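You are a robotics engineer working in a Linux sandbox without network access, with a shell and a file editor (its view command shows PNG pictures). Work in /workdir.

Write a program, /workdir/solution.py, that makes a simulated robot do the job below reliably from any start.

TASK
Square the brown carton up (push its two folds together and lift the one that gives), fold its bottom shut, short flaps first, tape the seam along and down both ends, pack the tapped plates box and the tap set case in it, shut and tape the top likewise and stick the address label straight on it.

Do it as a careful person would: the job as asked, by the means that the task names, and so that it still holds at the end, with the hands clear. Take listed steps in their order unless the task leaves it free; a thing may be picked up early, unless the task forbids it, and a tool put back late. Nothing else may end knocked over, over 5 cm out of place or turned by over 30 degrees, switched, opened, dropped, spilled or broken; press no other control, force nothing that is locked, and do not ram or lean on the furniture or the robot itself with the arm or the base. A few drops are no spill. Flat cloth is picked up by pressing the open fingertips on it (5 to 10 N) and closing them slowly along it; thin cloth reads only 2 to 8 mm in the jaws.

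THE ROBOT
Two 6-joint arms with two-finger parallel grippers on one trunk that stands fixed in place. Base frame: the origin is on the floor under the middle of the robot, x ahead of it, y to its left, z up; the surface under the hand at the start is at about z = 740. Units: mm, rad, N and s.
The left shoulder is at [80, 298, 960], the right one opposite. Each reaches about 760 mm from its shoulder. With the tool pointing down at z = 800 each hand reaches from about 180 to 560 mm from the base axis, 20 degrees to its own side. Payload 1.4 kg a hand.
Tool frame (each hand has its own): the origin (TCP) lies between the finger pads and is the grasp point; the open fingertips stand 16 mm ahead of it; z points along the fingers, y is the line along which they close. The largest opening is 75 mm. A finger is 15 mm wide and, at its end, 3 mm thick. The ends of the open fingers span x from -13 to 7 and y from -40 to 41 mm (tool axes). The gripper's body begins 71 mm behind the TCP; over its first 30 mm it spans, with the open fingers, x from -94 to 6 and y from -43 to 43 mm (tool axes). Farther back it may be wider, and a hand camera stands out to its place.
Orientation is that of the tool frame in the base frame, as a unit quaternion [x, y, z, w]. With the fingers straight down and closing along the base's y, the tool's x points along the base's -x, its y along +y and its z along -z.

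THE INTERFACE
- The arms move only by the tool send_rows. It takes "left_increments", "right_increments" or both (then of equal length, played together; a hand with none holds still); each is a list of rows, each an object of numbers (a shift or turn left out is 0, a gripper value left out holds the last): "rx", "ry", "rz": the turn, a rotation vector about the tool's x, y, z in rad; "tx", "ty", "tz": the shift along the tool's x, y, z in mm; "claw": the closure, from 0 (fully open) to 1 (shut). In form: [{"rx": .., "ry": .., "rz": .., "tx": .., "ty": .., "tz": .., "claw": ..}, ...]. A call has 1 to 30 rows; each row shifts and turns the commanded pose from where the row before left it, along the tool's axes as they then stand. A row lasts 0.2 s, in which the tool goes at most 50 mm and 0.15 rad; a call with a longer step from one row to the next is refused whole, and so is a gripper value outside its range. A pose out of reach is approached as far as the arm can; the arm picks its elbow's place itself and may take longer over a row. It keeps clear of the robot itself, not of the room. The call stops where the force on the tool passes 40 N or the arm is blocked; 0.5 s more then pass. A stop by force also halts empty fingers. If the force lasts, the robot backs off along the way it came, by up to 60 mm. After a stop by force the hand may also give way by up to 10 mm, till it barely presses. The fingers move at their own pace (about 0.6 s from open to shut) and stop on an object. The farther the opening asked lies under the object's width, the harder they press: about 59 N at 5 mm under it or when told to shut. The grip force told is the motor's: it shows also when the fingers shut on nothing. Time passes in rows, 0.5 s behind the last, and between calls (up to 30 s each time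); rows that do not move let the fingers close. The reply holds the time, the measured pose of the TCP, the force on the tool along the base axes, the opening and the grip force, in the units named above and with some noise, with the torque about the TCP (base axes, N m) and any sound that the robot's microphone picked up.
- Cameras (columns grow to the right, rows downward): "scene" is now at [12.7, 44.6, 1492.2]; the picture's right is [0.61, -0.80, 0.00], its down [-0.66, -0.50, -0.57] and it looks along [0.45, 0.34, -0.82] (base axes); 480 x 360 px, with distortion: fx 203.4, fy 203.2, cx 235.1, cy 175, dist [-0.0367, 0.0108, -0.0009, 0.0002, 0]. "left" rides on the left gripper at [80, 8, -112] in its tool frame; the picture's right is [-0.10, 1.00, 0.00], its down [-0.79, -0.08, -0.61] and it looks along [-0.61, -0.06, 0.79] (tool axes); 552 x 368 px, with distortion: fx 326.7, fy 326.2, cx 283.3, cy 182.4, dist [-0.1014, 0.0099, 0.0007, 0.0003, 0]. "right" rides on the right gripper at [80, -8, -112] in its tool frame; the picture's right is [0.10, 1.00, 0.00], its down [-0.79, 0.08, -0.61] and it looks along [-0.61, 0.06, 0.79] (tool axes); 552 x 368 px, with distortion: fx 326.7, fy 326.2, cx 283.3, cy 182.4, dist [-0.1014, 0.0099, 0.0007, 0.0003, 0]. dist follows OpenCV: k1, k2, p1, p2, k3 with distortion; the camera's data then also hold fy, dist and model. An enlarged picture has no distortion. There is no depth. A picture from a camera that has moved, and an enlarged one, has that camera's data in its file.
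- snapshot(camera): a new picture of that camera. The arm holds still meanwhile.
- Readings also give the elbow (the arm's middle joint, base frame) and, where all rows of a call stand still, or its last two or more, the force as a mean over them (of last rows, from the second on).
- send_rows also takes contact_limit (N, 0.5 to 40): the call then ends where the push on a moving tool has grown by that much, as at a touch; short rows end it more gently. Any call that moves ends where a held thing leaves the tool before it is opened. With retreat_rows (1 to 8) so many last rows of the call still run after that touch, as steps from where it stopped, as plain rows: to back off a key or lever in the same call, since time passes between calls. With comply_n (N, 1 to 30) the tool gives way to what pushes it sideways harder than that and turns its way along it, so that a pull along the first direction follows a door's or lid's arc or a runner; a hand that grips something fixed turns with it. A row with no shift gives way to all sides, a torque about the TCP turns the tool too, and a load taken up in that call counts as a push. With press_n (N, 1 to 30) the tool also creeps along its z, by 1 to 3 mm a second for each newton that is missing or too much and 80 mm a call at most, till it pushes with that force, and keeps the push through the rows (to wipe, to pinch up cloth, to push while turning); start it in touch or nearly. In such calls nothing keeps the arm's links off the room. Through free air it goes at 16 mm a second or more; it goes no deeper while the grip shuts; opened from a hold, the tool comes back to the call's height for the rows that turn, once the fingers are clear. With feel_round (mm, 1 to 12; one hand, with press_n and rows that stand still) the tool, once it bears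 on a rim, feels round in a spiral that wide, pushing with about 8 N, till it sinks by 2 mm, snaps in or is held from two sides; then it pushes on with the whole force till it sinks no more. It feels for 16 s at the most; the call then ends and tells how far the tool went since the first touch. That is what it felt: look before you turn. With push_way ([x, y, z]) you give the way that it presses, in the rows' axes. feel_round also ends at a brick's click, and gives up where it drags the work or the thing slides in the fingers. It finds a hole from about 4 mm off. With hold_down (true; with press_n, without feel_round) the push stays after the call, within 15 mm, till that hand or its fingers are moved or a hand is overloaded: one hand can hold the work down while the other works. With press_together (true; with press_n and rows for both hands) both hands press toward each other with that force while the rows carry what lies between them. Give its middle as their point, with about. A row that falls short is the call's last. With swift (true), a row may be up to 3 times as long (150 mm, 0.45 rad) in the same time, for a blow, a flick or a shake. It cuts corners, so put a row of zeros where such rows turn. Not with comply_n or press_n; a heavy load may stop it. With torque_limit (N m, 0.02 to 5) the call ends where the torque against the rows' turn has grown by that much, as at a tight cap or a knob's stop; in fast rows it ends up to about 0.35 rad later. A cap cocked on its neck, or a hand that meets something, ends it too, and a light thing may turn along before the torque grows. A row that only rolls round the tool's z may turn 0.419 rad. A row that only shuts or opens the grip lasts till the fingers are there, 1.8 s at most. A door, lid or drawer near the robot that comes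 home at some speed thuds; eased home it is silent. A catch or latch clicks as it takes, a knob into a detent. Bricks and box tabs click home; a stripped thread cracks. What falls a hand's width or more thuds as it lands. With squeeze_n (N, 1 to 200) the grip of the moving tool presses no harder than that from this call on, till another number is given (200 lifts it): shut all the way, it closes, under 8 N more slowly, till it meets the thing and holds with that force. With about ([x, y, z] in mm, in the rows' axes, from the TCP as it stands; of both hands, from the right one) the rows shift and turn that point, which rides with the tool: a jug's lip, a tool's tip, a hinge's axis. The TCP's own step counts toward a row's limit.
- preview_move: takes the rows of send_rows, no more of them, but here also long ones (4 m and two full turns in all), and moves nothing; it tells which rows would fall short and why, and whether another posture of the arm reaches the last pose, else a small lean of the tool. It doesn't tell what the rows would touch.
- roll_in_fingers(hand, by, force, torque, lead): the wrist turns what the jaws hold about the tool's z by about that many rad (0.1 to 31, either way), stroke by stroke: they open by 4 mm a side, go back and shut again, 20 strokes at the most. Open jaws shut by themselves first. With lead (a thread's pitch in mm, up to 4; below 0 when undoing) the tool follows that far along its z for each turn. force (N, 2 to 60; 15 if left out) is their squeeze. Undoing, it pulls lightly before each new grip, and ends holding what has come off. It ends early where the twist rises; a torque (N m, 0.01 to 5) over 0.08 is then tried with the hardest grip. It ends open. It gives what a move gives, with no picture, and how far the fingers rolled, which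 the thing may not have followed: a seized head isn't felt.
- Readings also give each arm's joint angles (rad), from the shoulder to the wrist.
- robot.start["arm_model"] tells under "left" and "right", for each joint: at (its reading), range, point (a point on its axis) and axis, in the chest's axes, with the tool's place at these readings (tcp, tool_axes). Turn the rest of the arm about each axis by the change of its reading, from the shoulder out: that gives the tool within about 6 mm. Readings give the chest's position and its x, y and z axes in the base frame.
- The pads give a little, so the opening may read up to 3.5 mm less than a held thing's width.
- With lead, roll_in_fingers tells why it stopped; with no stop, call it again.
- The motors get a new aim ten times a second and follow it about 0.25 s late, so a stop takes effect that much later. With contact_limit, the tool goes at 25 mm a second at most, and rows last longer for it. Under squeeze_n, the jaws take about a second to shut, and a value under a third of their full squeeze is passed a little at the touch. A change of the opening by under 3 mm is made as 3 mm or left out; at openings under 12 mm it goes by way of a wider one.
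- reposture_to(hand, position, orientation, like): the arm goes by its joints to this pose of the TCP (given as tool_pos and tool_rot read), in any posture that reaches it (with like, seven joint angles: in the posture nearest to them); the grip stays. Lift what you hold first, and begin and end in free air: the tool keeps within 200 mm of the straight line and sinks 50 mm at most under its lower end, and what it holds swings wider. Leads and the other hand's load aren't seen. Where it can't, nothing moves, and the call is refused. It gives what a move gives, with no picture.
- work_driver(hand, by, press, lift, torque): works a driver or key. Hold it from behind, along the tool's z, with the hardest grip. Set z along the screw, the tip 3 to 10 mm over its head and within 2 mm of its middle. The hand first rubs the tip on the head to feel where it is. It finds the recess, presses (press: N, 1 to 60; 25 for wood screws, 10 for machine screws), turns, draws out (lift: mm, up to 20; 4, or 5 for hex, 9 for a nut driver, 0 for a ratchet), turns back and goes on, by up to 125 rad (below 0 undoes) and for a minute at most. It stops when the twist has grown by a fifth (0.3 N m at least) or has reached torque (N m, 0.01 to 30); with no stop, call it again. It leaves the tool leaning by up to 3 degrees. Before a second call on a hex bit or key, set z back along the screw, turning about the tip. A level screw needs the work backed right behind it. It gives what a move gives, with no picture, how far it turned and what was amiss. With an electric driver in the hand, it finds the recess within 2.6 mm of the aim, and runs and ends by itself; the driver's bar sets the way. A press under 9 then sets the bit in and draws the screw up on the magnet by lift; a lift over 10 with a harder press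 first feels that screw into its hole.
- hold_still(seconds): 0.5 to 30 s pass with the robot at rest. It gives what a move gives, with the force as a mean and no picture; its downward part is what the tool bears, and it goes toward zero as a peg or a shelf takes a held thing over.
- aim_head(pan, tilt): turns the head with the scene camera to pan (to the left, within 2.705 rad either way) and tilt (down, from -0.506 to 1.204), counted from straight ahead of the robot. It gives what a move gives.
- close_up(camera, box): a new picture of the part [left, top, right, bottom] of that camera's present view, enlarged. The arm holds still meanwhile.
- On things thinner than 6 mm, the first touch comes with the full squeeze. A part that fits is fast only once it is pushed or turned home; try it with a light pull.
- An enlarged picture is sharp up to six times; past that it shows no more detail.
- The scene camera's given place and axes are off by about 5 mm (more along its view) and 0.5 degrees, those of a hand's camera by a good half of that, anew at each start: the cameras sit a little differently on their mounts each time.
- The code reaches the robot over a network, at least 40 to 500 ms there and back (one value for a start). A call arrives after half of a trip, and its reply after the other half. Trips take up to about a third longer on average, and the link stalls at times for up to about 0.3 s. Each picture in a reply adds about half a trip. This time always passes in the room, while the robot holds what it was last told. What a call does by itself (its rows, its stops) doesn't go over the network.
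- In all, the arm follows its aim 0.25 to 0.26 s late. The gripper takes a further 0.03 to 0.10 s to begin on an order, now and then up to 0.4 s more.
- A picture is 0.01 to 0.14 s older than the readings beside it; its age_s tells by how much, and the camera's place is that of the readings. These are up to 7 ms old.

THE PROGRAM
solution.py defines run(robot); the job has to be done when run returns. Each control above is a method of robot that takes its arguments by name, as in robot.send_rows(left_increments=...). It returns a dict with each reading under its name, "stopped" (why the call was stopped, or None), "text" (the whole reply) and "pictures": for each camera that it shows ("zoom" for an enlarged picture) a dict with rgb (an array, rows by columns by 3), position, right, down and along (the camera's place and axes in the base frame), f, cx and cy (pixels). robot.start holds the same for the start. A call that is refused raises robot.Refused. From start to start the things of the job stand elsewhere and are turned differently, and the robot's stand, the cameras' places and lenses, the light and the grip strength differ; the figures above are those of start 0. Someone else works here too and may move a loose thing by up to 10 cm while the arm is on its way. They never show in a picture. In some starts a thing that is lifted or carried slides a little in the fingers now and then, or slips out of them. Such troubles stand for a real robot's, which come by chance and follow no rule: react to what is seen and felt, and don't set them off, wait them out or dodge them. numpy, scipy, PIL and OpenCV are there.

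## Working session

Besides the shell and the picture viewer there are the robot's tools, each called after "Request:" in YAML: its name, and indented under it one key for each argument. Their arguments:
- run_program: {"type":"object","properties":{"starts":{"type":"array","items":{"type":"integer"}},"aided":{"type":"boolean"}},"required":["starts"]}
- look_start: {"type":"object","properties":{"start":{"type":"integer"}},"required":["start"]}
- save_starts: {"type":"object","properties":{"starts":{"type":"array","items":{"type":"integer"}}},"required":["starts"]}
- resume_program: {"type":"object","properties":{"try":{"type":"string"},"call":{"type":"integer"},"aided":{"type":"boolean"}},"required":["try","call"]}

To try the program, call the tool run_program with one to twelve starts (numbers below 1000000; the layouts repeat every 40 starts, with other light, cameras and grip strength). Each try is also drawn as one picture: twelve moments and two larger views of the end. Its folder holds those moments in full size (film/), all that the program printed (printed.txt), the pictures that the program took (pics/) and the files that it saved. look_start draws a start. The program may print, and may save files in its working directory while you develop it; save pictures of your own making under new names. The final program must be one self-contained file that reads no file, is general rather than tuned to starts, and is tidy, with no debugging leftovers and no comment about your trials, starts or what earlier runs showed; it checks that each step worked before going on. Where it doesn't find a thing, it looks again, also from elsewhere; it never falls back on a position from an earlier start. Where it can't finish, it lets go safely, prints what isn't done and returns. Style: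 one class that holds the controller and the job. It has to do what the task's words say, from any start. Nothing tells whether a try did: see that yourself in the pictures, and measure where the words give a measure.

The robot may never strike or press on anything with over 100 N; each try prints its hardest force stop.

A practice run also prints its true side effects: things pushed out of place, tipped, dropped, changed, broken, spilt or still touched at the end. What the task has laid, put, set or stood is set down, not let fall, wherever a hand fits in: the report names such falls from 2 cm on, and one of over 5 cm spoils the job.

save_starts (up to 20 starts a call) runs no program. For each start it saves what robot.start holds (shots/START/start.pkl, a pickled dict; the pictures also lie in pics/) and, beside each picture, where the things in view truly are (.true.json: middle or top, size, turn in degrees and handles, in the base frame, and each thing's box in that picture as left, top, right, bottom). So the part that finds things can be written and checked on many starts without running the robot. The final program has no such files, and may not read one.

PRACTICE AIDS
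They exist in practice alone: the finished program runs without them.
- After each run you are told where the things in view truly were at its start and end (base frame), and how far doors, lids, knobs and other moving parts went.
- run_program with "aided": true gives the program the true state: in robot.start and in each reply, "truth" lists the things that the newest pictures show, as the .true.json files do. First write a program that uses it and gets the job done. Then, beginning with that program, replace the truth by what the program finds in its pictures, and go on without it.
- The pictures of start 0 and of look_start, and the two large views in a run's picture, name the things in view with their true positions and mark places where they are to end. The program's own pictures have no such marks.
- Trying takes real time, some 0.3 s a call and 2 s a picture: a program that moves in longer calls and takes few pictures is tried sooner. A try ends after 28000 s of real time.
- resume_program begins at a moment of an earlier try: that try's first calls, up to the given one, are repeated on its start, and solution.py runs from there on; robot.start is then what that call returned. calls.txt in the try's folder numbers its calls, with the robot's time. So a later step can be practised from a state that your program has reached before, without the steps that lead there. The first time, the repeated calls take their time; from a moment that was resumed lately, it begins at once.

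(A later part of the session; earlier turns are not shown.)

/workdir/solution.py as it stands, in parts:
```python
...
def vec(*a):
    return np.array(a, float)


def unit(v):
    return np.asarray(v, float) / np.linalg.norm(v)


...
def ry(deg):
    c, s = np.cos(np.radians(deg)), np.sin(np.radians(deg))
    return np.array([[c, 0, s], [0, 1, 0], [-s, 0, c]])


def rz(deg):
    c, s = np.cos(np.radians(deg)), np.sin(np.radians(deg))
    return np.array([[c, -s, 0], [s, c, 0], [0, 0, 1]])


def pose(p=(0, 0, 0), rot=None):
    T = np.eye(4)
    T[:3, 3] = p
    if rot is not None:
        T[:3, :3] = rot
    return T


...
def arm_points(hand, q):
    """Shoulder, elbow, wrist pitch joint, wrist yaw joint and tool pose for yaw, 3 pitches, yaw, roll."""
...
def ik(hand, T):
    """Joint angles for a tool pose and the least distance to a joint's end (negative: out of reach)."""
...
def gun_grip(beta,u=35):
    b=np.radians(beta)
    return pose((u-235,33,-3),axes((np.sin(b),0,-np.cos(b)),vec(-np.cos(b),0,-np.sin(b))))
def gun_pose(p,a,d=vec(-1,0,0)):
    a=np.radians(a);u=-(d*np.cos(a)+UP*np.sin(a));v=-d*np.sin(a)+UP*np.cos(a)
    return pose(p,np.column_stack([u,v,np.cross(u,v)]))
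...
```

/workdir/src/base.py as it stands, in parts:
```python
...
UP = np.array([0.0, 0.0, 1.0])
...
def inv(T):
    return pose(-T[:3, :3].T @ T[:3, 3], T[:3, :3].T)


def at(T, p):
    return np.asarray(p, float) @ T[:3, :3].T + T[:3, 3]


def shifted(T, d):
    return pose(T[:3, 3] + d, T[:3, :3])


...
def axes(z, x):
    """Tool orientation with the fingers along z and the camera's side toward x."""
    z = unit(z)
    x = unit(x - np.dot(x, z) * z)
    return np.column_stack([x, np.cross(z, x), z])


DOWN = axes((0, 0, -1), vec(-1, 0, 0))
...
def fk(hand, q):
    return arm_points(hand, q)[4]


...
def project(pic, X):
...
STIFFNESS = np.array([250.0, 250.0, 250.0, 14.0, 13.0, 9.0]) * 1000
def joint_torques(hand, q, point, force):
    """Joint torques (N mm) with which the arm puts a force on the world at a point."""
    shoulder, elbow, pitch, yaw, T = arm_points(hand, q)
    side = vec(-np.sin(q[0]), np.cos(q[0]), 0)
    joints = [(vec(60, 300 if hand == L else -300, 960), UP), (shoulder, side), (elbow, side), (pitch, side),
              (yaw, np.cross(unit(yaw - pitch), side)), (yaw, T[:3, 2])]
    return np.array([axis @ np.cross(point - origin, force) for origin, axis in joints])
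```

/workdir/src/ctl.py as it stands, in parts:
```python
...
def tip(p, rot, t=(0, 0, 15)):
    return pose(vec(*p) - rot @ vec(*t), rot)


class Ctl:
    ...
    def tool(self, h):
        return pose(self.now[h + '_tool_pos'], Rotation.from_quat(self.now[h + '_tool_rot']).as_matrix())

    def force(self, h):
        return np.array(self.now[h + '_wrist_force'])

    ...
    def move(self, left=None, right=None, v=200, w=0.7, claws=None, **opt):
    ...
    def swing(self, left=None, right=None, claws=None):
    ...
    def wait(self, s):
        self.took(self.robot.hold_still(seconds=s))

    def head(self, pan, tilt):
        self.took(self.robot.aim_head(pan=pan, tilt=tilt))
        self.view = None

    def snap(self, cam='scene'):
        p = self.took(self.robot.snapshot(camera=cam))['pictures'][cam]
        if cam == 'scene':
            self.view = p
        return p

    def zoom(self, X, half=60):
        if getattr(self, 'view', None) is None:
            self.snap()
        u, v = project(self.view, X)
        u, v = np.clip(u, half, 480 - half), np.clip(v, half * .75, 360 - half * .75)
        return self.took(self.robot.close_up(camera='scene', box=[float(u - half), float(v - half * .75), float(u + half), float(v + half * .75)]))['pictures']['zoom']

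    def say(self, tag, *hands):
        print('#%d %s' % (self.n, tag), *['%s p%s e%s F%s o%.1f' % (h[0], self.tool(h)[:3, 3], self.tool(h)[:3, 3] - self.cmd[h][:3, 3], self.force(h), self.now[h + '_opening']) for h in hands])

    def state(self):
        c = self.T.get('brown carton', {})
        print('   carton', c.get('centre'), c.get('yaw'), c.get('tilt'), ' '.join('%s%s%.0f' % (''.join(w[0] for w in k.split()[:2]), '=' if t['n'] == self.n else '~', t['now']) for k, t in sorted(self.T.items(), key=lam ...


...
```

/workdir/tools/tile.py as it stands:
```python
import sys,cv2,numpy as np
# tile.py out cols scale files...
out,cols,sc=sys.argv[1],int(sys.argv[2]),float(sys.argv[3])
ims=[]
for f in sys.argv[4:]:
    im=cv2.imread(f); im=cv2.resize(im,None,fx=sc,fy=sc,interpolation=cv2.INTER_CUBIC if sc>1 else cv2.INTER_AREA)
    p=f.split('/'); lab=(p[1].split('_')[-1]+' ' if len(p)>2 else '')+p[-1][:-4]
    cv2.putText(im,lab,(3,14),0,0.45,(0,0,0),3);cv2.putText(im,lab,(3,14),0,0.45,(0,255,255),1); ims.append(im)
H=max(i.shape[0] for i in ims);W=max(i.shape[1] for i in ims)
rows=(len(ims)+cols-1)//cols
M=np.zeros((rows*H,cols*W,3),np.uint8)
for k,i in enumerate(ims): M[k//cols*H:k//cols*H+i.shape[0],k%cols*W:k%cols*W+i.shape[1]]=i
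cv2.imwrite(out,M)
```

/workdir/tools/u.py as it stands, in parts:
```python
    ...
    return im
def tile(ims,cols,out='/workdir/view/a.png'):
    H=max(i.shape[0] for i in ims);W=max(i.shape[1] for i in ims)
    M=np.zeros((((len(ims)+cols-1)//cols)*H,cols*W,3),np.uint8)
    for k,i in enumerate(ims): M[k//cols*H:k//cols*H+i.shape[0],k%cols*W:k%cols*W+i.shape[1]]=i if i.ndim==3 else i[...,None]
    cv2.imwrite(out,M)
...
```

```bash
cd /workdir && cat > /tmp/scan.py <<'EOF'
exec(open('/workdir/solution.py').read())
keys=((-112,-50,100),(-100,12,90),(0,12,70),(100,12,50),(112,-50,30),(112,-50,60))
for flip in (0,1):
  res=[]
  for beta in (-20,0,15,30,45,60,75):
    best=[]
    for yaw in range(-180,180,15):
      for x in (360,400,440):
        for y in (-120,-60,0,60):
          grip=gun_grip(beta)@pose(rot=rz(180*flip));d=rz(yaw)@vec(-1,0,0)
          m=[round(np.degrees(ik(R,gun_pose(vec(x,y,top+z)+d*s,a,d)@grip)[1])) for top in (838,905) for s,z,a in keys]
          best.append((min(m),beta,yaw,x,y,m))
    best.sort(reverse=True);seen=set()
    for b in best:
        if b[2] not in seen and len(seen)<3: print(flip,b);seen.add(b[2])
EOF
python3 /tmp/scan.py
```

```text
0 (-48, -20, -45, 400, -60, [-37, -48, -48, -22, -30, -38, -37, -48, -48, -20, -16, -30])
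0 (-49, -20, -30, 400, 60, [-38, -48, -49, -23, -17, -33, -38, -48, -49, -23, -6, -33])
0 (-50, -20, -60, 400, -120, [-40, -50, -44, -23, -29, -40, -40, -50, -44, -17, -16, -26])
0 (-62, 0, 15, 440, 60, [-52, -62, -42, -22, -25, -32, -52, -62, -42, -22, -2, -32])
0 (-62, 0, 0, 440, 60, [-52, -62, -42, -22, -24, -32, -52, -62, -42, -22, -2, -32])
0 (-62, 0, -15, 440, 60, [-52, -62, -42, -22, -15, -32, -52, -62, -42, -22, -2, -32])
0 (-26, 15, 15, 360, -60, [-19, 0, 12, 10, -9, 11, -26, -21, 12, 10, 3, 11])
0 (-28, 15, 0, 440, 0, [-18, -17, -15, -10, -28, -17, -18, -17, -15, -10, 0, -17])
0 (-33, 15, -15, 440, -60, [-30, -27, -23, -16, -33, -24, -30, -27, -23, -16, -1, -24])
0 (-20, 30, 0, 360, 0, [-3, -4, -10, -16, -9, -20, -3, -4, -10, -16, -7, -20])
0 (-22, 30, -15, 440, -60, [-9, -9, -14, -17, -6, -22, -9, -9, -14, -17, -6, -22])
0 (-31, 30, -30, 440, -120, [-16, -17, -21, -25, -14, -31, -16, -17, -21, -25, -14, -31])
0 (-23, 45, 0, 360, 0, [-10, 1, -8, -22, -23, -23, -22, -11, -8, -22, -23, -23])
0 (-27, 45, -15, 440, -60, [-14, -3, -11, -23, -19, -25, -27, -15, -11, -23, -19, -25])
0 (-37, 45, -30, 440, -120, [-7, -9, -20, -35, -36, -37, -7, -9, -20, -35, -36, -37])
0 (-32, 60, 0, 360, -120, [-18, -4, 12, -25, -11, -12, -32, -24, 12, -25, -11, -12])
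0 (-46, 60, -15, 440, -60, [-31, -15, -13, -34, -45, -32, -46, -33, -13, -34, -45, -32])
0 (-48, 60, -60, 360, -60, [-41, -48, -45, -16, -38, -21, -41, -48, -45, -35, -44, -21])
0 (-46, 75, -30, 360, -60, [-12, -18, -46, -35, -8, -44, -23, -24, -46, -35, -14, -44])
0 (-47, 75, -45, 440, -120, [-16, -22, -47, -39, -13, -47, -20, -22, -47, -39, -14, -47])
0 (-49, 75, 0, 360, -60, [-33, -19, -6, -49, -25, -38, -49, -37, -6, -49, -25, -38])
1 (-6, -20, -45, 440, 60, [-6, 5, 6, 10, 3, -3, 7, 20, 22, 24, 13, 10])
1 (-11, -20, -30, 440, 60, [1, 7, 3, 3, -11, -11, 11, 20, 19, 20, 3, 5])
1 (-13, -20, -60, 440, 60, [-13, 3, 7, 17, 17, 4, 3, 19, 22, 29, 26, 15])
1 (27, 0, -60, 440, 60, [27, 44, 45, 42, 37, 40, 43, 58, 60, 42, 37, 45])
1 (25, 0, -45, 440, 60, [33, 46, 44, 41, 25, 31, 47, 61, 59, 55, 36, 45])
1 (22, 0, -75, 440, 0, [22, 35, 44, 32, 27, 33, 34, 47, 47, 32, 27, 33])
1 (36, 15, -30, 360, 60, [46, 55, 50, 50, 36, 47, 46, 55, 63, 50, 36, 56])
1 (35, 15, -45, 440, 0, [50, 60, 54, 48, 35, 54, 50, 60, 67, 48, 35, 54])
1 (27, 15, -60, 440, -120, [47, 53, 42, 40, 27, 44, 47, 58, 56, 40, 27, 47])
1 (29, 30, -30, 400, 60, [49, 55, 72, 47, 29, 56, 37, 34, 64, 47, 29, 56])
1 (25, 30, -15, 360, 0, [36, 43, 55, 41, 31, 34, 25, 33, 62, 55, 31, 46])
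1 (25, 30, -45, 440, -60, [47, 57, 62, 43, 25, 52, 47, 50, 64, 43, 25, 52])
1 (19, 45, -30, 360, 0, [41, 39, 56, 40, 20, 50, 24, 19, 40, 36, 20, 49])
1 (19, 45, -45, 400, -60, [48, 43, 54, 37, 19, 47, 31, 25, 39, 28, 19, 43])
1 (12, 45, -60, 440, -120, [52, 45, 52, 35, 19, 45, 36, 28, 36, 19, 12, 38])
1 (-14, 60, -45, 400, -120, [16, 16, 34, 20, 8, 37, -13, -14, 17, 2, -5, 22])
1 (-17, 60, -30, 360, -120, [7, 12, 36, 27, 21, 43, -17, -15, 21, 12, 8, 27])
1 (-34, 60, -15, 360, -120, [-18, -3, 36, 35, 24, 45, -34, -26, 21, 20, 20, 32])
1 (-34, 75, -30, 360, -120, [-17, -18, 18, 6, -1, 23, -34, -32, 1, -11, -14, 8])
1 (-42, 75, -45, 400, -60, [-18, -19, 3, -25, -34, 0, -35, -40, -20, -37, -42, -22])
1 (-48, 75, -15, 360, -120, [-31, -19, 22, 17, 15, 31, -48, -40, 6, 1, 1, 16])
```

```bash
cd /workdir
cat > exp/gun.py <<'EOF'
def gun_grip(beta,u=35,flip=1):
    b=np.radians(beta)
    return pose((u-235,33,-3),axes((np.sin(b),0,-np.cos(b)),vec(-np.cos(b),0,-np.sin(b)))@rz(180*flip))
def gun_pose(p,a,d=vec(-1,0,0)):
    a=np.radians(a);u=-(d*np.cos(a)+UP*np.sin(a));v=-d*np.sin(a)+UP*np.cos(a)
    return pose(p,np.column_stack([u,v,np.cross(u,v)]))
def loaded(h,T,*loads):
    q=ik(h,T)[0]
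    return fk(h,q+sum(joint_torques(h,q,p,np.array(f,float)) for p,f in loads)/STIFFNESS)
def gun_cmd(G,grip,F=(0,0,0)):
    return loaded(R,G@grip,(at(G,(-120,48,0)),(0,0,4)),(G[:3,3],F))
def gun_true(c):
    g=c.T['red tape gun'];return pose(g['handles'][0],rz(g['yaw']))@pose((235,-33,0))
GRIP=gun_grip(15,42)
def take_gun(c):
    c.move(right=pose((300,-350,950),DOWN),claws={R:75})
    G=gun_true(c);g0=gun_grip(0,35,0)
    c.swing(right=shifted(G@g0,UP*70));c.move(right=G@g0,v=100);c.grip(R,0);c.say('grip',R)
    roll=at(G,(-104,57,0));G2=pose(roll,rz(-80))@pose((104,-57,0))
    c.move(right=[shifted(pose(roll,rz(a))@pose((104,-57,0)),UP*10)@g0 for a in np.linspace(c.T['red tape gun']['yaw'],-80,10)]+[G2@g0],v=100)
    c.grip(R,60);c.move(right=shifted(G2@g0,UP*70));G=gun_true(c);print(G[:3,3],G2[:3,3],np.degrees(ik(R,G@GRIP)[0]))
    c.swing(right=shifted(G@GRIP,UP*70));c.move(right=G@GRIP,v=100);c.grip(R,0);c.say('grip',R)
    c.move(right=gun_cmd(shifted(G,UP*150),GRIP));gun_say(c,GRIP,'lifted')
def gun_say(c,grip,tag):
    G=c.tool(R)@inv(grip);g=c.T.get('red tape gun',{'n':-1})
    print('#%d %s roller'%(c.n,tag),G[:3,3],'F',c.force(R),'M',c.now['right_ft_torque'],'o',c.now['right_opening'],*(('dC',g['centre']-at(G,(93.4-235,50,0)),'dH',g['handles'][0]-at(G,(-235,33,0))) if g['n']==c.n else ()))
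    return G
EOF
cat > exp/e5.py <<'EOF'
def experiment(c):
    c.head(0,0.95);c.snap()
    grip=GRIP
    RL=axes((0,-1,-1.2),UP)
    c.swing(left=tip((450,60,830),RL));c.move(left=loaded(L,tip((450,60,752),RL),(vec(450,60,750),(0,0,-10))),v=80)
    take_gun(c)
    d=rz(-35)@vec(-1,0,0)
    g=lambda s,z,a,F=(0,0,0):gun_cmd(gun_pose(vec(500,-190,z)+d*s,a,d),grip,F)
    def look(tag):
        G=gun_say(c,grip,tag);c.zoom(G[:3,3],40)
    c.swing(right=g(30,880,90));c.move(right=g(0,790,90));look('above')
    c.move(right=[g(0,766,90),g(0,765,90,(0,0,-6))],v=30);look('press')
    c.move(right=g(60,765,90,(0,0,-6)),v=40);look('roll')
    c.move(right=g(120,765,90,(0,0,-6)),v=40);look('roll')
    c.move(right=g(130,765,120,(0,0,-3)),v=40);look('tilt')
    for k in range(1,5):
        c.move(right=g(130+8*k,765+8*k,120),v=40);look('pull')
    c.move(right=g(170,900,120),v=40);look('away');c.zoom(vec(420,-130,750),60);c.snap(L)
    print([(k,v) for k,v in c.T.items() if 'tape' in k and 'gun' not in k])
EOF
./mk exp/gun.py exp/e5.py
```

```text
(no output)
```

Request:
run_program:
  starts: [19]
  aided: true

```text
start 19: the program ran to its end; ended at 61 s after 38 calls; force stops 0; side effects: carton left is still touched; carton left top is still touched; tape gun is still touched; picture: runs/011_start19/film.png
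truly, at the start (base frame, mm): brown carton middle [412.0, -10.0, 742.0], turned -90.0 degrees; tapped plates box middle [283.0, 189.0, 762.0], turned 40.0 degrees; brown carton inside top [372.0, -10.0, 813.0], turned -90.0 degrees; tap set case middle [418.0, 320.0, 754.0], turned 0.0 degrees; address label middle [572.0, 240.0, 815.0], turned -90.0 degrees; brown carton front bottom flap middle [331.0, -10.0, 742.0], turned to 0.0 degrees (shut 90.0, open 0.0); brown carton back bottom flap middle [331.0, -150.0, 751.0], turned to 0.0 degrees (shut 90.0, open 0.0); brown carton left bottom flap middle [335.0, 20.0, 748.0], turned to 0.0 degrees (shut 90.0, open 0.0); brown carton left wall middle [412.0, 20.0, 748.0], turned to 2.0 degrees (shut 90.0, open 0.0); brown carton back wall middle [412.0, -150.0, 751.0], turned to 178.0 degrees (shut 90.0, open 0.0); brown carton left top flap middle [489.0, 20.0, 748.0], turned to 0.0 degrees (shut 90.0, open 0.0); brown carton front top flap middle [493.0, -10.0, 742.0], turned to 0.0 degrees (shut 90.0, open 0.0); brown carton back top flap middle [493.0, -150.0, 751.0], turned to 0.0 degrees (shut 90.0, open 0.0); label feeder middle [598.0, 240.0, 777.0], turned -90.0 degrees; red tape gun middle [451.0, -376.0, 769.0], turned 10.0 degrees; thick washer middle [103.0, 501.0, 774.0], turned 0.0 degrees
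truly, at the end (base frame, mm): brown carton middle [418.0, -23.0, 742.0], turned -91.0 degrees; tapped plates box middle [283.0, 189.0, 762.0], turned 40.0 degrees; brown carton inside top [378.0, -22.0, 813.0], turned -91.0 degrees; tap set case middle [418.0, 320.0, 754.0], turned 0.0 degrees; address label middle [572.0, 240.0, 815.0], turned -90.0 degrees; brown carton left wall middle [418.0, 7.0, 748.0], turned to 2.0 degrees (shut 90.0, open 0.0); brown carton left top flap middle [496.0, 5.0, 748.0], turned to 0.3 degrees (shut 90.0, open 0.0); red tape gun middle [459.0, -156.0, 992.0], turned 144.0 degrees; brown carton front top flap middle [499.0, -25.0, 742.0], turned to -0.0 degrees (shut 90.0, open 0.0); brown carton left bottom flap middle [341.0, 9.0, 748.0], turned to 0.0 degrees (shut 90.0, open 0.0); brown carton front bottom flap middle [336.0, -21.0, 742.0], turned to 0.0 degrees (shut 90.0, open 0.0); label feeder middle [598.0, 240.0, 777.0], turned -90.0 degrees; brown carton back wall middle [414.0, -163.0, 751.0], turned to 178.0 degrees (shut 90.0, open 0.0); brown carton back top flap middle [496.0, -165.0, 750.0], turned to 0.5 degrees (shut 90.0, open 0.0); brown carton back bottom flap middle [333.0, -161.0, 751.0], turned to 0.0 degrees (shut 90.0, open 0.0); leaflet middle [691.0, -80.0, 873.0], turned -90.0 degrees
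truly, parts that move: brown carton front bottom flap turns from 90 (shut) to 0 (open) degrees: 0 at the start, 0 to 0 on the way, 0 at the end; brown carton back bottom flap turns from 90 (shut) to 0 (open) degrees: 0 at the start, 0 to 0 on the way, 0 at the end; brown carton left bottom flap turns from 90 (shut) to 0 (open) degrees: 0 at the start, 0 to 0 on the way, 0 at the end; brown carton left wall turns from 90 (shut) to 0 (open) degrees: 2 at the start, 2 to 2 on the way, 2 at the end; brown carton back wall turns from 90 (shut) to 0 (open) degrees: 178 at the start, 178 to 178 on the way, 178 at the end; brown carton left top flap turns from 90 (shut) to 0 (open) degrees: 0 at the start, 0 to 0.3 on the way, 0.3 at the end; brown carton front top flap turns from 90 (shut) to 0 (open) degrees: 0 at the start, 0 to 0 on the way, -0 at the end; brown carton back top flap turns from 90 (shut) to 0 (open) degrees: 0 at the start, 0 to 0.6 on the way, 0.5 at the end
#8 grip r p[ 397.9 -402.4  766.9] e[1.4 0.5 0.9] F[ 2.  -1.   3.5] o21.8
[ 446.3 -474.2  769. ] [ 448.8 -474.9  769. ] [ 16.   42.3 102.7  36.6 -14.9 -83.8]
#14 grip r p[ 443.2 -277.8  766.9] e[-2.1  0.6  0.9] F[0.4 0.4 2.2] o21.8
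#15 lifted roller [ 445.1 -472.7  918.1] F [ 0.   0.1 -5.1] M [0.33, 0.11, 0.02] o 21.8 dC [ 2.5  0.5 -2.4] dH [ 0.5 -0.4 -2.4]
#17 above roller [ 496.3 -188.6  791.4] F [-0.4  0.3 -3.5] M [0.06, 0.1, -0.01] o 21.8 dC [ 2.9  3.2 -4.7] dH [ 2.1  4.2 -4.2]
#19 press roller [ 498.8 -188.5  766.7] F [-0.8 -0.8  5.6] M [-0.04, 0.52, 0.0] o 21.8 dC [ 2.9  3.8 -2.1] dH [ 2.5  4.3 -2.6]
#21 roll roller [ 463.8 -160.5  767.8] F [ 1.8 -1.3  3.3] M [0.04, 0.12, 0.0] o 21.8 dC [ 3.4  0.8 -2.5] dH [ 2.3  1.3 -3. ]
#23 roll roller [ 413.5 -124.7  768.3] F [0.6 0.  3.3] M [0.0, 0.21, 0.01] o 21.8 dC [ 4.3  0.  -3.5] dH [ 3.2  1.2 -3.2]
#25 tilt roller [ 391.5 -112.3  768.2] F [-1.5  0.3 -0.8] M [0.15, 0.33, -0.01] o 21.8 dC [ 3.3  4.4 -3.7] dH [ 1.5  4.3 -2.8]
#27 pull roller [ 387.4 -110.6  773.8] F [-1.4  1.3 -4.3] M [-0.03, -0.08, -0.01] o 21.8 dC [ 3.6  2.3 -4.8] dH [ 1.9  2.9 -3.9]
#29 pull roller [ 382.7 -106.6  782.7] F [ 1.4  0.2 -4.7] M [-0.02, -0.09, 0.01] o 21.8 dC [ 3.9  2.1 -4.3] dH [ 2.7  2.5 -3.7]
#31 pull roller [ 375.6 -101.4  790.2] F [-0.9 -0.5 -2.8] M [-0.04, -0.07, 0.01] o 21.8 dC [ 3.7  1.9 -4.5] dH [ 2.3  1.4 -3.8]
#33 pull roller [368.6 -96.9 797.6] F [ 1.7 -0.2 -4.6] M [-0.05, -0.05, 0.01] o 21.8 dC [ 3.7  2.4 -4.9] dH [ 2.3  1.9 -4.2]
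#35 away roller [361.7 -92.3 900.1] F [ 1.2  0.5 -4.5] M [-0.06, -0.07, -0.01] o 21.8 dC [ 3.4  1.9 -5.1] dH [ 2.7  2.4 -4.4]
[]
```

```bash
cd /workdir && python3 tools/tile.py view/b.png 4 0.8 runs/011*/pics/*zoom.png; head -8 runs/011*/printed.txt
```

```text
#8 grip r p[ 397.9 -402.4  766.9] e[1.4 0.5 0.9] F[ 2.  -1.   3.5] o21.8
[ 446.3 -474.2  769. ] [ 448.8 -474.9  769. ] [ 16.   42.3 102.7  36.6 -14.9 -83.8]
#14 grip r p[ 443.2 -277.8  766.9] e[-2.1  0.6  0.9] F[0.4 0.4 2.2] o21.8
#15 lifted roller [ 445.1 -472.7  918.1] F [ 0.   0.1 -5.1] M [0.33, 0.11, 0.02] o 21.8 dC [ 2.5  0.5 -2.4] dH [ 0.5 -0.4 -2.4]
#17 above roller [ 496.3 -188.6  791.4] F [-0.4  0.3 -3.5] M [0.06, 0.1, -0.01] o 21.8 dC [ 2.9  3.2 -4.7] dH [ 2.1  4.2 -4.2]
#19 press roller [ 498.8 -188.5  766.7] F [-0.8 -0.8  5.6] M [-0.04, 0.52, 0.0] o 21.8 dC [ 2.9  3.8 -2.1] dH [ 2.5  4.3 -2.6]
#21 roll roller [ 463.8 -160.5  767.8] F [ 1.8 -1.3  3.3] M [0.04, 0.12, 0.0] o 21.8 dC [ 3.4  0.8 -2.5] dH [ 2.3  1.3 -3. ]
#23 roll roller [ 413.5 -124.7  768.3] F [0.6 0.  3.3] M [0.0, 0.21, 0.01] o 21.8 dC [ 4.3  0.  -3.5] dH [ 3.2  1.2 -3.2]
```

View /workdir/view/b.png

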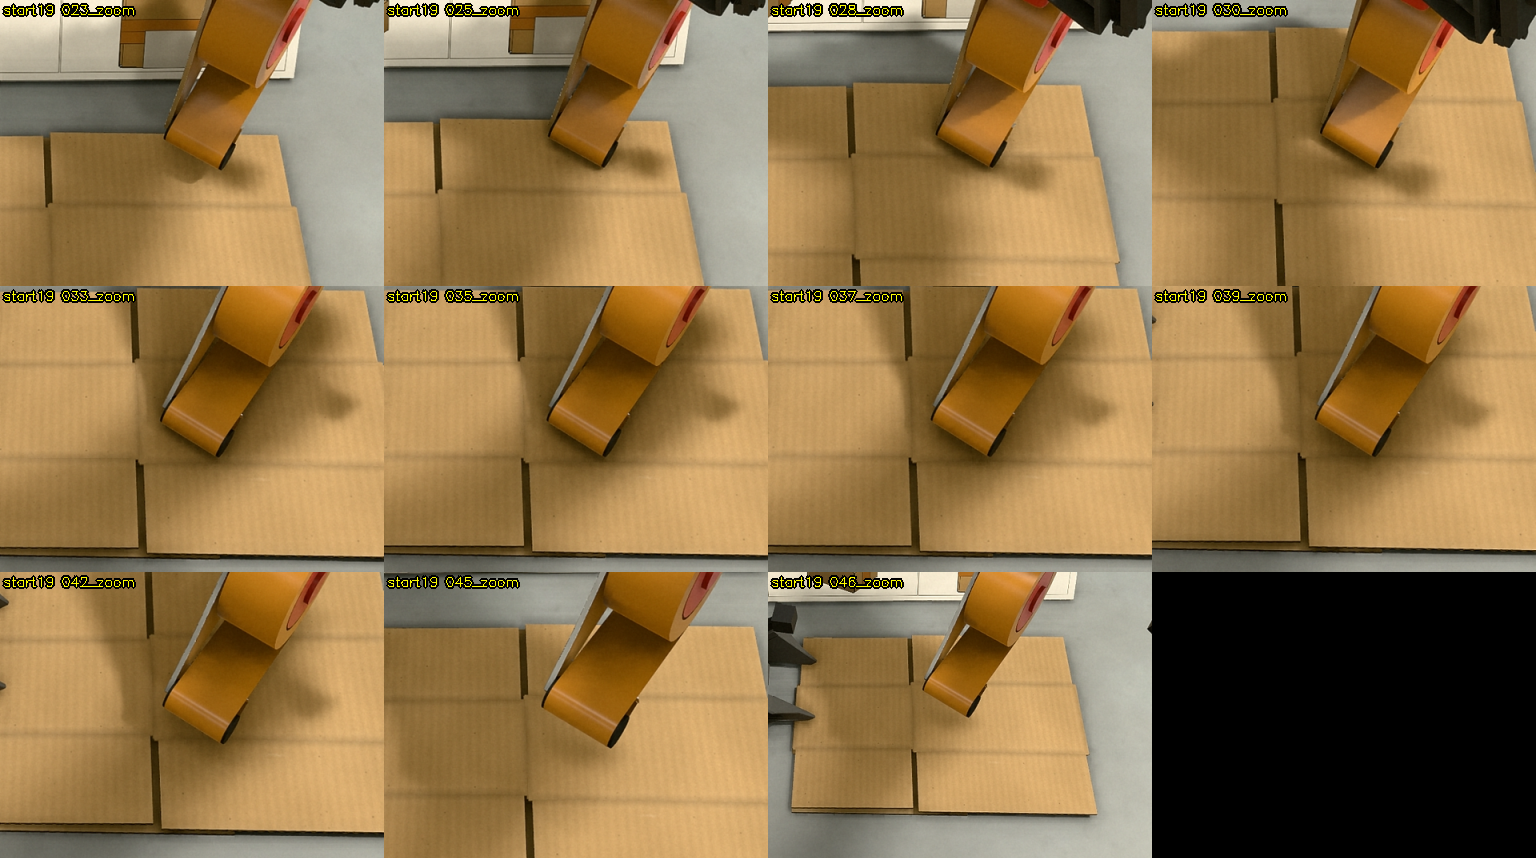

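```bash
cd /workdir
cat > tools/col.py <<'EOF'
import itertools
from scipy.spatial import cKDTree
def gripper_pts(o,h):
    P=[]
    for z in (15,8,0,-13,-28,-42,-55,-70):
        x0=np.interp(z,[-70,-55,-42,12,15],[-97,-97,-55,-6,-5]);t=np.interp(z,[-70,-57,-13,15],[30,30,7,1.5])
        for x in np.linspace(x0,7,2+int((7-x0)/18)):
            for s in (1,-1):
                P+= [(x,s*o/2,z,0),(x,s*(o/2+t),z,0)]
    P+=[(x,y,z,0) for x in np.linspace(-97,7,6) for y in np.linspace(-48,48,5) for z in (-72,-98)]
    P+=[(-44,0,z,30) for z in (-115,-135,-155)]+[(-85,0,-108,14)]
    P+=[(x,0,-125,5) for x in range(-10,75,10)]+[(85,8 if h==L else -8,-124,18)]
    return np.array(P,float)
def hand_points(h,T,o):
    q,m=ik(h,T);sh,el,pi,ya,_=arm_points(h,q)
    G=gripper_pts(o,h);G[:,:3]=at(T,G[:,:3])
    side=vec(-np.sin(q[0]),np.cos(q[0]),0);n=np.cross(unit(ya-pi),side)
    A=[np.r_[ya+n*k,32] for k in (0,30,55)]+[np.r_[pi+side*k,33] for k in (-15,15)]+[np.r_[(pi+ya)/2+n*30,30]]
    A+=[np.r_[el+(pi-el)*k,36] for k in np.linspace(0,1,9)]+[np.r_[sh+(el-sh)*k,42] for k in np.linspace(0,1,8)]
    return np.vstack([G,A])
def carton_plates(C,up=(0,0,0,0),dn=(0,0,0,0)):
    """C: centre of walls, x along the length, z toward the 'up' flaps. angles: short+x, short-x, long+y, long-y"""
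    B=[]
    for k,(a,d,w,hh) in enumerate(((0,100,140,42),(180,100,140,42),(90,70,200,46),(270,70,200,46))):
        W=C@pose(rot=rz(a))@pose((d,0,0));B.append((W,vec(2,w/2,hh)))
        B.append((W@pose((0,0,hh),ry(-up[k]))@pose((0,0,35)),vec(2,w/2-3,35)))
        B.append((W@pose((0,0,-hh),ry(dn[k]))@pose((0,0,-35)),vec(2,w/2-3,35)))
    return B
def gun_boxes(G):
    return [(G@pose((-235,33,0)),vec(60,12,16)),(G@pose((-104,57,0)),vec(50,50,27)),(G,vec(12,12,27)),(G@pose((-40,30,0)),vec(25,25,27))]
def dbox(P,B):
    out=1e9
    for T,hs in B:
        d=abs(at(inv(T),P[:,:3]))-hs
        out=min(out,(np.linalg.norm(np.maximum(d,0),axis=1)+np.minimum(d.max(1),0)-P[:,3]).min())
    return out
def dpts(A,B): return (np.linalg.norm(A[:,None,:3]-B[None,:,:3],axis=2)-A[:,3:]-B[None,:,3]).min()
def dtable(P): return (P[:,2]-P[:,3]).min()-740
LEAFLET=[(pose((560,-70,740),ry(36))@pose((20,0,165)),vec(20,270,165))]
SLAB=[(pose((0,0,870)),vec(165,450,25))]
def draw(pts,boxes,sc=0.7):
    ims=[]
    for a,b,o in ((vec(0,-1,0),vec(1,0,0),(400,700)),(vec(0,-1,0),UP,(400,1300)),(vec(1,0,0),UP,(0,1300))):
        im=np.full((int(620*sc),int(800*sc),3),255,np.uint8)
        px=lambda p:(int((p@a+o[0])*sc),int((o[1]-p@b)*sc))
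        for T,hs in boxes:
            Cn=list(itertools.product((-1,1),repeat=3))
            for i,j in itertools.combinations(Cn,2):
                if sum(x!=y for x,y in zip(i,j))==1: cv2.line(im,px(at(T,hs*i)),px(at(T,hs*j)),(40,110,170),1)
        for P,col in zip(pts,((200,0,0),(0,0,200))):
            for p in P: cv2.circle(im,px(p[:3]),max(1,int(p[3]*sc)),col,1)
        ims.append(im)
    return np.hstack(ims)
EOF
cat > /tmp/scan.py <<'EOF'
exec(open('/workdir/tools/u.py').read());exec(open('/workdir/solution.py').read());exec(open('/workdir/tools/col.py').read())
def wall_pose(p,n,e,g,cam):
    g=np.radians(g)
    return tip(p,axes(n*np.sin(g)+e*np.cos(g),cam*(n*np.cos(g)-e*np.sin(g))))
for half,yaw,hs in ((102,0,(R,)),(72,-30,(L,R)),(72,-45,(L,R))):
 for h in hs:
  res=[]
  for cam in (1,-1):
   for g in (40,50,60,70):
    for s0 in range(-10,170,10):
     for x0,x1 in ((440,380),(400,400)):
      M=rz(yaw);n=M@vec(0,1 if h==R else -1,0);m=[];d=[]
      for k in (0,.5,1):
        s=np.radians(s0+90*k);T=wall_pose(vec(x0+(x1-x0)*k,0,820+35*k)-n*half,n,M@vec(np.cos(s),0,-np.sin(s)),g,cam)
        m.append(round(np.degrees(ik(h,T)[1])));d.append(round(dtable(hand_points(h,T,50))))
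      res.append((min(m),cam,g,s0,x0,x1,m,d))
  res.sort(reverse=True);print(half,yaw,h)
  for cam in (1,-1):
    for r in [r for r in res if r[1]==cam and min(r[-1])>10][:3]:print('  ',r)
EOF
python3 /tmp/scan.py
```

```text
102 0 right
   (19, 1, 50, 30, 440, 380, [19, 20, 21], [19, 55, 63])
   (17, 1, 40, 30, 440, 380, [17, 18, 19], [29, 75, 80])
   (14, 1, 50, 40, 440, 380, [23, 20, 14], [20, 64, 58])
   (15, -1, 70, 40, 440, 380, [25, 20, 15], [47, 48, 67])
   (15, -1, 70, 40, 400, 400, [18, 20, 15], [47, 48, 67])
   (14, -1, 60, 40, 440, 380, [28, 30, 14], [56, 76, 89])
72 -30 left
   (5, 1, 60, 0, 440, 380, [5, 19, 5], [25, 25, 66])
   (5, 1, 50, 0, 440, 380, [5, 26, 14], [25, 39, 86])
   (5, 1, 40, 10, 440, 380, [20, 39, 5], [25, 59, 97])
   (3, -1, 40, 10, 440, 380, [3, 15, 3], [35, 79, 106])
   (-1, -1, 50, 10, 440, 380, [12, 5, -1], [34, 78, 105])
   (-7, -1, 40, 10, 400, 400, [-7, 16, -3], [35, 79, 106])
72 -30 right
   (-34, 1, 40, 90, 440, 380, [-31, -34, -18], [71, 53, 28])
   (-35, 1, 40, 90, 400, 400, [-34, -35, -22], [71, 53, 28])
   (-35, 1, 40, 80, 440, 380, [-29, -35, -4], [62, 59, 59])
   (31, -1, 40, 40, 440, 380, [31, 43, 35], [57, 91, 95])
   (28, -1, 40, 50, 440, 380, [34, 48, 28], [60, 91, 92])
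   (28, -1, 40, 50, 400, 400, [28, 46, 28], [60, 91, 92])
72 -45 left
   (-10, 1, 40, 0, 440, 380, [11, 31, -10], [25, 53, 106])
   (-18, 1, 40, 0, 400, 400, [4, 31, -18], [25, 53, 106])
   (-24, 1, 50, 0, 440, 380, [1, 25, -24], [25, 39, 86])
   (-10, -1, 40, 0, 440, 380, [-6, -10, -2], [25, 76, 111])
   (-14, -1, 40, 0, 400, 400, [-14, -9, -10], [25, 76, 111])
   (-27, -1, 50, 0, 440, 380, [0, -27, -15], [25, 75, 110])
72 -45 right
   (-47, 1, 60, 70, 400, 400, [-43, -47, -18], [15, 30, 48])
   (-48, 1, 60, 80, 440, 380, [-48, -40, -37], [22, 26, 53])
   (-48, 1, 60, 70, 440, 380, [-40, -48, -25], [15, 30, 48])
   (41, -1, 40, 40, 440, 380, [42, 41, 42], [57, 91, 95])
   (38, -1, 40, 40, 400, 400, [38, 39, 42], [57, 91, 95])
   (34, -1, 40, 50, 440, 380, [42, 42, 34], [60, 91, 92])
```

```bash
cd /workdir && python3 - <<'EOF'
exec(open('/workdir/tools/u.py').read())
d=pickle.load(open('shots/5/start.pkl','rb'));p=d['pictures']['scene']
im=cv2.resize(cv2.convertScaleAbs(p['rgb'][220:,:,::-1],alpha=2),None,fx=3,fy=3,interpolation=cv2.INTER_CUBIC)
for y in (300,-300):
  for z in (960,919,893,850,800):
    u,v=project(p,(60,y,z));cv2.circle(im,(int(u*3),int((v-220)*3)),3,(0,0,255),-1);cv2.putText(im,str(z),(int(u*3),int((v-220)*3)+(z-850)//3),0,.4,(0,255,255),1)
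for x in (120,140,160,180):
    u,v=project(p,(x,0,893));cv2.circle(im,(int(u*3),int((v-220)*3)),3,(0,0,255),-1);cv2.putText(im,str(x),(int(u*3),int((v-220)*3)),0,.4,(0,255,255),1)
cv2.imwrite('view/a.png',im)
EOF
```

```text
(no output)
```

View /workdir/view/a.png

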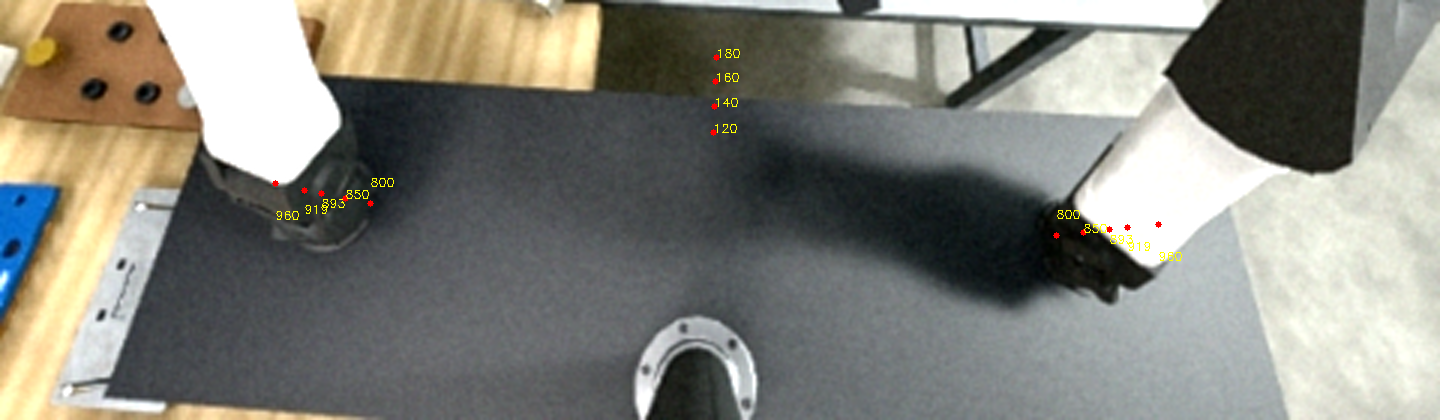

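```bash
cd /workdir && sed -i 's/vec(165,450,25)/vec(148,400,23)/' tools/col.py && tail -1 runs/010*/calls.txt && cat >> exp/gun.py <<'EOF'
def wall_pose(p,n,e,g,cam):
    g=np.radians(g)
    return tip(p,axes(n*np.sin(g)+e*np.cos(g),cam*(n*np.cos(g)-e*np.sin(g))))
def carton_true(c):
    """frame with x along the length, z toward the bottom flaps"""
    print('   ',{k:c.T[k]['centre'] for k in ('brown carton','left wall','right wall','back wall') if k in c.T and c.T[k]['n']==c.n})
def flip(c,P0,P1,half,yaw=0,squeeze=5,s0=40,g=60):
    M=rz(yaw)
    def hands(P,s,gap,F=0):
        out={}
        for h in (L,R):
            n=M@vec(0,1 if h==R else -1,0);p=P-n*(half+gap)
            out[h]=loaded(h,wall_pose(p,n,M@ry(s)@vec(1,0,0),g,-1),(p,n*F))
        return out
    c.swing(**hands(P0+UP*60,s0+20,40),claws={L:50,R:50});c.move(**hands(P0,s0,30));c.move(**hands(P0,s0,2),v=60);c.say('at',L,R);c.move(**hands(P0,s0,2,squeeze),v=30);c.say('squeezed',L,R);c.state()
    top=max(P0[2],P1[2])+28
    W=[hands(P0+UP*15,s0,2,squeeze)]+[hands(vec(*(P0+(P1-P0)*k)[:2],min(top,P0[2]+15+k*150)),s0+90*k,2,squeeze) for k in np.linspace(0.1,1,10)]
    c.move(**{h:[w[h] for w in W] for h in (L,R)},v=100);c.say('turned',L,R);c.state();c.zoom(P1,90)
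    c.move(**hands(P1,s0+90,2,squeeze),v=50);c.state();c.move(**hands(P1,s0+90,30),v=50);c.state();carton_true(c)
    c.move(**hands(P1+UP*40,s0+50,60))
EOF
cat > exp/e6.py <<'EOF'
def experiment(c):
    c.move(left=shifted(c.cmd[L],vec(0,20,100)),right=shifted(c.cmd[R],UP*50))
    flip(c,vec(404,-12,814),vec(385,-12,856),102)
    P=vec(385,-12,898)
    def hands(a,r):
        out={}
        for h,s in ((L,1),(R,-1)):
            A=np.radians(a);p=P+vec(0,s*(102-r*np.sin(A)+3*np.cos(A)),r*np.cos(A)+3*np.sin(A))+vec(-30,0,0)
            out[h]=tip(p,axes((0.1,-s*0.35,-1),vec(-1,0,0)))
        return out
    c.swing(**hands(-25,60),claws={L:0,R:0})
    a0=-25
    for a in (30,60,90,120,140):
        W=[hands(b,55) for b in np.arange(a0+5,a+1,5)];a0=a
        c.move(**{h:[w[h] for w in W] for h in (L,R)},v=100);c.say(str(a),L,R);c.state()
        if a in(60,140):c.zoom(P,80)
    c.wait(10);c.state()
    c.move(left=shifted(c.cmd[L],vec(0,20,100)),right=shifted(c.cmd[R],vec(0,-20,100)),v=80);c.state();c.wait(10);c.state();carton_true(c);c.zoom(P,80)
EOF
./mk exp/gun.py exp/e6.py
```

```text
40 100.2 s hold_still
```

Request:
resume_program:
  try: "010_start19"
  call: 40
  aided: true

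```text
start 19: the program ran to its end; ended at 159 s after 23 calls; force stops 0; side effects: none; picture: runs/012_start19/film.png
truly, at the start (base frame, mm): brown carton middle [412.0, -10.0, 742.0], turned -90.0 degrees; tapped plates box middle [283.0, 189.0, 762.0], turned 40.0 degrees; brown carton inside top [372.0, -10.0, 813.0], turned -90.0 degrees; tap set case middle [418.0, 320.0, 754.0], turned 0.0 degrees; address label middle [572.0, 240.0, 815.0], turned -90.0 degrees; brown carton front bottom flap middle [331.0, -10.0, 742.0], turned to 0.0 degrees (shut 90.0, open 0.0); brown carton back bottom flap middle [331.0, -150.0, 751.0], turned to 0.0 degrees (shut 90.0, open 0.0); brown carton left bottom flap middle [335.0, 20.0, 748.0], turned to 0.0 degrees (shut 90.0, open 0.0); brown carton left wall middle [412.0, 20.0, 748.0], turned to 2.0 degrees (shut 90.0, open 0.0); brown carton back wall middle [412.0, -150.0, 751.0], turned to 178.0 degrees (shut 90.0, open 0.0); brown carton left top flap middle [489.0, 20.0, 748.0], turned to 0.0 degrees (shut 90.0, open 0.0); brown carton front top flap middle [493.0, -10.0, 742.0], turned to 0.0 degrees (shut 90.0, open 0.0); brown carton back top flap middle [493.0, -150.0, 751.0], turned to 0.0 degrees (shut 90.0, open 0.0); label feeder middle [598.0, 240.0, 777.0], turned -90.0 degrees; red tape gun middle [451.0, -376.0, 769.0], turned 10.0 degrees; thick washer middle [103.0, 501.0, 774.0], turned 0.0 degrees
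truly, at the end (base frame, mm): brown carton middle [383.0, -129.0, 742.0], turned -88.0 degrees; tapped plates box middle [283.0, 189.0, 762.0], turned 40.0 degrees; tap set case middle [418.0, 320.0, 754.0], turned 0.0 degrees; address label middle [572.0, 240.0, 815.0], turned -90.0 degrees; brown carton back wall middle [383.0, -134.0, 885.0], turned to 92.0 degrees (shut 90.0, open 0.0); brown carton back bottom flap middle [302.0, -136.0, 885.0], turned to 0.0 degrees (shut 90.0, open 0.0); brown carton back top flap middle [464.0, -132.0, 885.0], turned to -0.1 degrees (shut 90.0, open 0.0); brown carton left wall middle [380.0, -30.0, 814.0], turned to 88.0 degrees (shut 90.0, open 0.0); brown carton left bottom flap middle [303.0, -33.0, 814.0], turned to 0.9 degrees (shut 90.0, open 0.0); brown carton left top flap middle [458.0, -28.0, 814.0], turned to 1.0 degrees (shut 90.0, open 0.0); brown carton right wall middle [386.0, -233.0, 814.0], turned to 88.0 degrees (shut 90.0, open 0.0); brown carton right bottom flap middle [308.0, -236.0, 813.0], turned to -0.0 degrees (shut 90.0, open 0.0); brown carton right top flap middle [463.0, -231.0, 813.0], turned to -0.0 degrees (shut 90.0, open 0.0); brown carton front bottom flap middle [302.0, -132.0, 742.0], turned to 0.2 degrees (shut 90.0, open 0.0); label feeder middle [598.0, 240.0, 777.0], turned -90.0 degrees; red tape gun middle [451.0, -376.0, 769.0], turned 10.0 degrees
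truly, parts that move: brown carton front bottom flap turns from 90 (shut) to 0 (open) degrees: 0 at the start, 0 to 0.2 on the way, 0.2 at the end; brown carton back bottom flap turns from 90 (shut) to 0 (open) degrees: 0 at the start, 0 to 0 on the way, 0 at the end; brown carton left bottom flap turns from 90 (shut) to 0 (open) degrees: 0 at the start, 0 to 1.1 on the way, 0.9 at the end; brown carton left wall turns from 90 (shut) to 0 (open) degrees: 2 at the start, 2 to 135 on the way, 88 at the end; brown carton back wall turns from 90 (shut) to 0 (open) degrees: 178 at the start, 45 to 178 on the way, 92 at the end; brown carton left top flap turns from 90 (shut) to 0 (open) degrees: 0 at the start, 0 to 3 on the way, 1 at the end; brown carton front top flap turns from 90 (shut) to 0 (open) degrees: 0 at the start, 0 to 0 on the way, 0 at the end; brown carton back top flap turns from 90 (shut) to 0 (open) degrees: 0 at the start, -0.1 to 0 on the way, -0.1 at the end
.9 -132.1  817.2] e[ 1.6 -3.1 -1.6] F[-0.2 -2.1  0.5] o49.6
#5 squeezed l p[399.2 105.  808.4] e[  6.    8.4 -15.5] F[ 0.4  7.2 -1.1] o49.9 r p[ 399.9 -130.   817.4] e[ 6.9 -9.2 -6. ] F[-1.3 -6.6  1. ] o49.6
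   carton [404.0, -14.0, 742.0] -93.0 0 bb=0 fb=0 lb=0 rb=-0 bt=-0 lt=1 bw=88 lw=92 rw=92
#6 turned l p[384.  102.4 882. ] e[ -8.    5.1 -13. ] F[-3.1  5.2  0. ] o50.1 r p[ 399.  -117.4  902.4] e[6.6 3.7 7.6] F[ 2.6 -4.3  6. ] o49.4
   carton [387.0, -58.0, 762.0] -89.0 12 bb=0 fb=0 lb=1 rb=-0 bt=-0 lt=1 bw=57 lw=123 rw=123
   carton [382.0, -88.0, 756.0] -91.0 8 bb=0 fb=0 lb=1 rb=-0 bt=-0 lt=1 rt=-0 bw=45 lw=135 rw=135
   carton [377.0, -130.0, 742.0] -91.0 0 bb=0 fb=0 lb=1 rb=-0 bt=-0 lt=1 rt=-0 bw=45 lw=135 rw=135
    {'brown carton': [377.0, -130.0, 742.0], 'left wall': [381.0, 20.0, 792.0], 'right wall': [376.0, -182.0, 794.0], 'back wall': [380.0, -31.0, 844.0]}
#13 30 l p[349.7  63.2 952.8] e[-3.9 -6.8 -8.4] F[-0.9  0.3 -0.5] o0.0 r p[353.4 -94.2 962. ] e[-0.2 -0.2  0.8] F[ 0.6 -0.4  0.7] o0.0
   carton [383.0, -128.0, 742.0] -88.0 0 bb=0 fb=0 lb=1 rb=-0 bt=-0 lt=1 rt=-0 bw=88 lw=92 rw=92
#14 60 l p[351.2  44.  932. ] e[ -2.4  -4.8 -10.2] F[ 1.  -0.6  0.1] o0.0 r p[354.3 -73.1 942.6] e[ 0.7 -0.3  0.4] F[-1.3 -1.  -0.1] o0.0
   carton [383.0, -128.0, 742.0] -88.0 0 bb=0 fb=0 lb=1 rb=-0 bt=-0 lt=1 rt=-0 bw=88 lw=92 rw=92
#16 90 l p[351.4  34.7 906. ] e[-2.2 -5.2 -9.1] F[ 0.5 -0.7  0.4] o0.0 r p[353.5 -63.1 915.1] e[-0.1  0.8  0. ] F[ 0.3 -0.7  0.6] o0.0
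   carton [383.0, -128.0, 742.0] -88.0 0 bb=0 fb=0 lb=1 rb=-0 bt=-0 lt=1 rt=-0 bw=88 lw=92 rw=92
#17 120 l p[351.3  40.7 878.2] e[-2.3 -5.1 -9. ] F[0.7 1.  0.6] o0.0 r p[354.7 -50.6 901.3] e[ 1.1 19.2 14.1] F[-1.6  1.5 13.9] o0.0
   carton [383.0, -128.0, 742.0] -88.0 0 bb=0 fb=0 lb=1 rb=-0 bt=-0 lt=1 rt=-0 bw=80 lw=100 rw=100
#18 140 l p[352.1  53.9 862.5] e[-1.5 -3.4 -9.4] F[ 0.2 -0.4  0.2] o0.0 r p[354.4 -46.  897.7] e[ 0.8 35.3 25.8] F[-2.6  5.1 20.5] o0.0
   carton [383.0, -128.0, 742.0] -88.0 0 bb=0 fb=0 lb=1 rb=-0 bt=-0 lt=1 rt=-0 bw=77 lw=103 rw=103
   carton [383.0, -129.0, 742.0] -88.0 0 bb=0 fb=0 lb=1 rb=-0 bt=-0 lt=1 rt=-0 bw=77 lw=103 rw=103
   carton [383.0, -129.0, 742.0] -88.0 0 bb=0 fb=0 lb=1 rb=-0 bt=-0 lt=1 rt=-0 bw=92 lw=88 rw=88
   carton [383.0, -129.0, 742.0] -88.0 0 bb=0 fb=0 lb=1 rb=-0 bt=-0 lt=1 rt=-0 bw=92 lw=88 rw=88
    {'brown carton': [383.0, -129.0, 742.0], 'left wall': [380.0, -30.0, 814.0], 'right wall': [386.0, -233.0, 814.0], 'back wall': [383.0, -134.0, 885.0]}
```

```bash
cd /workdir && ls runs/012*/film | tr '\n' ' '; head -3 runs/012*/printed.txt; python3 tools/tile.py view/b.png 2 1.2 $(ls runs/012*/pics/*zoom.png | head -1) $(ls runs/012*/pics/*scene.png | tail -1)
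```

```text
00_41s.png 01_52s.png 02_66s.png 03_72s.png 04_83s.png 05_100s.png 06_106s.png 07_115s.png 08_124s.png 09_131s.png 10_159s.png 11_159s.png #4 at l p[400.  105.8 809.6] e[ 1.7  0.8 -9.2] F[-0.3  3.4  0.6] o49.9 r p[ 399.9 -132.1  817.2] e[ 1.6 -3.1 -1.6] F[-0.2 -2.1  0.5] o49.6
#5 squeezed l p[399.2 105.  808.4] e[  6.    8.4 -15.5] F[ 0.4  7.2 -1.1] o49.9 r p[ 399.9 -130.   817.4] e[ 6.9 -9.2 -6. ] F[-1.3 -6.6  1. ] o49.6
   carton [404.0, -14.0, 742.0] -93.0 0 bb=0 fb=0 lb=0 rb=-0 bt=-0 lt=1 bw=88 lw=92 rw=92
```

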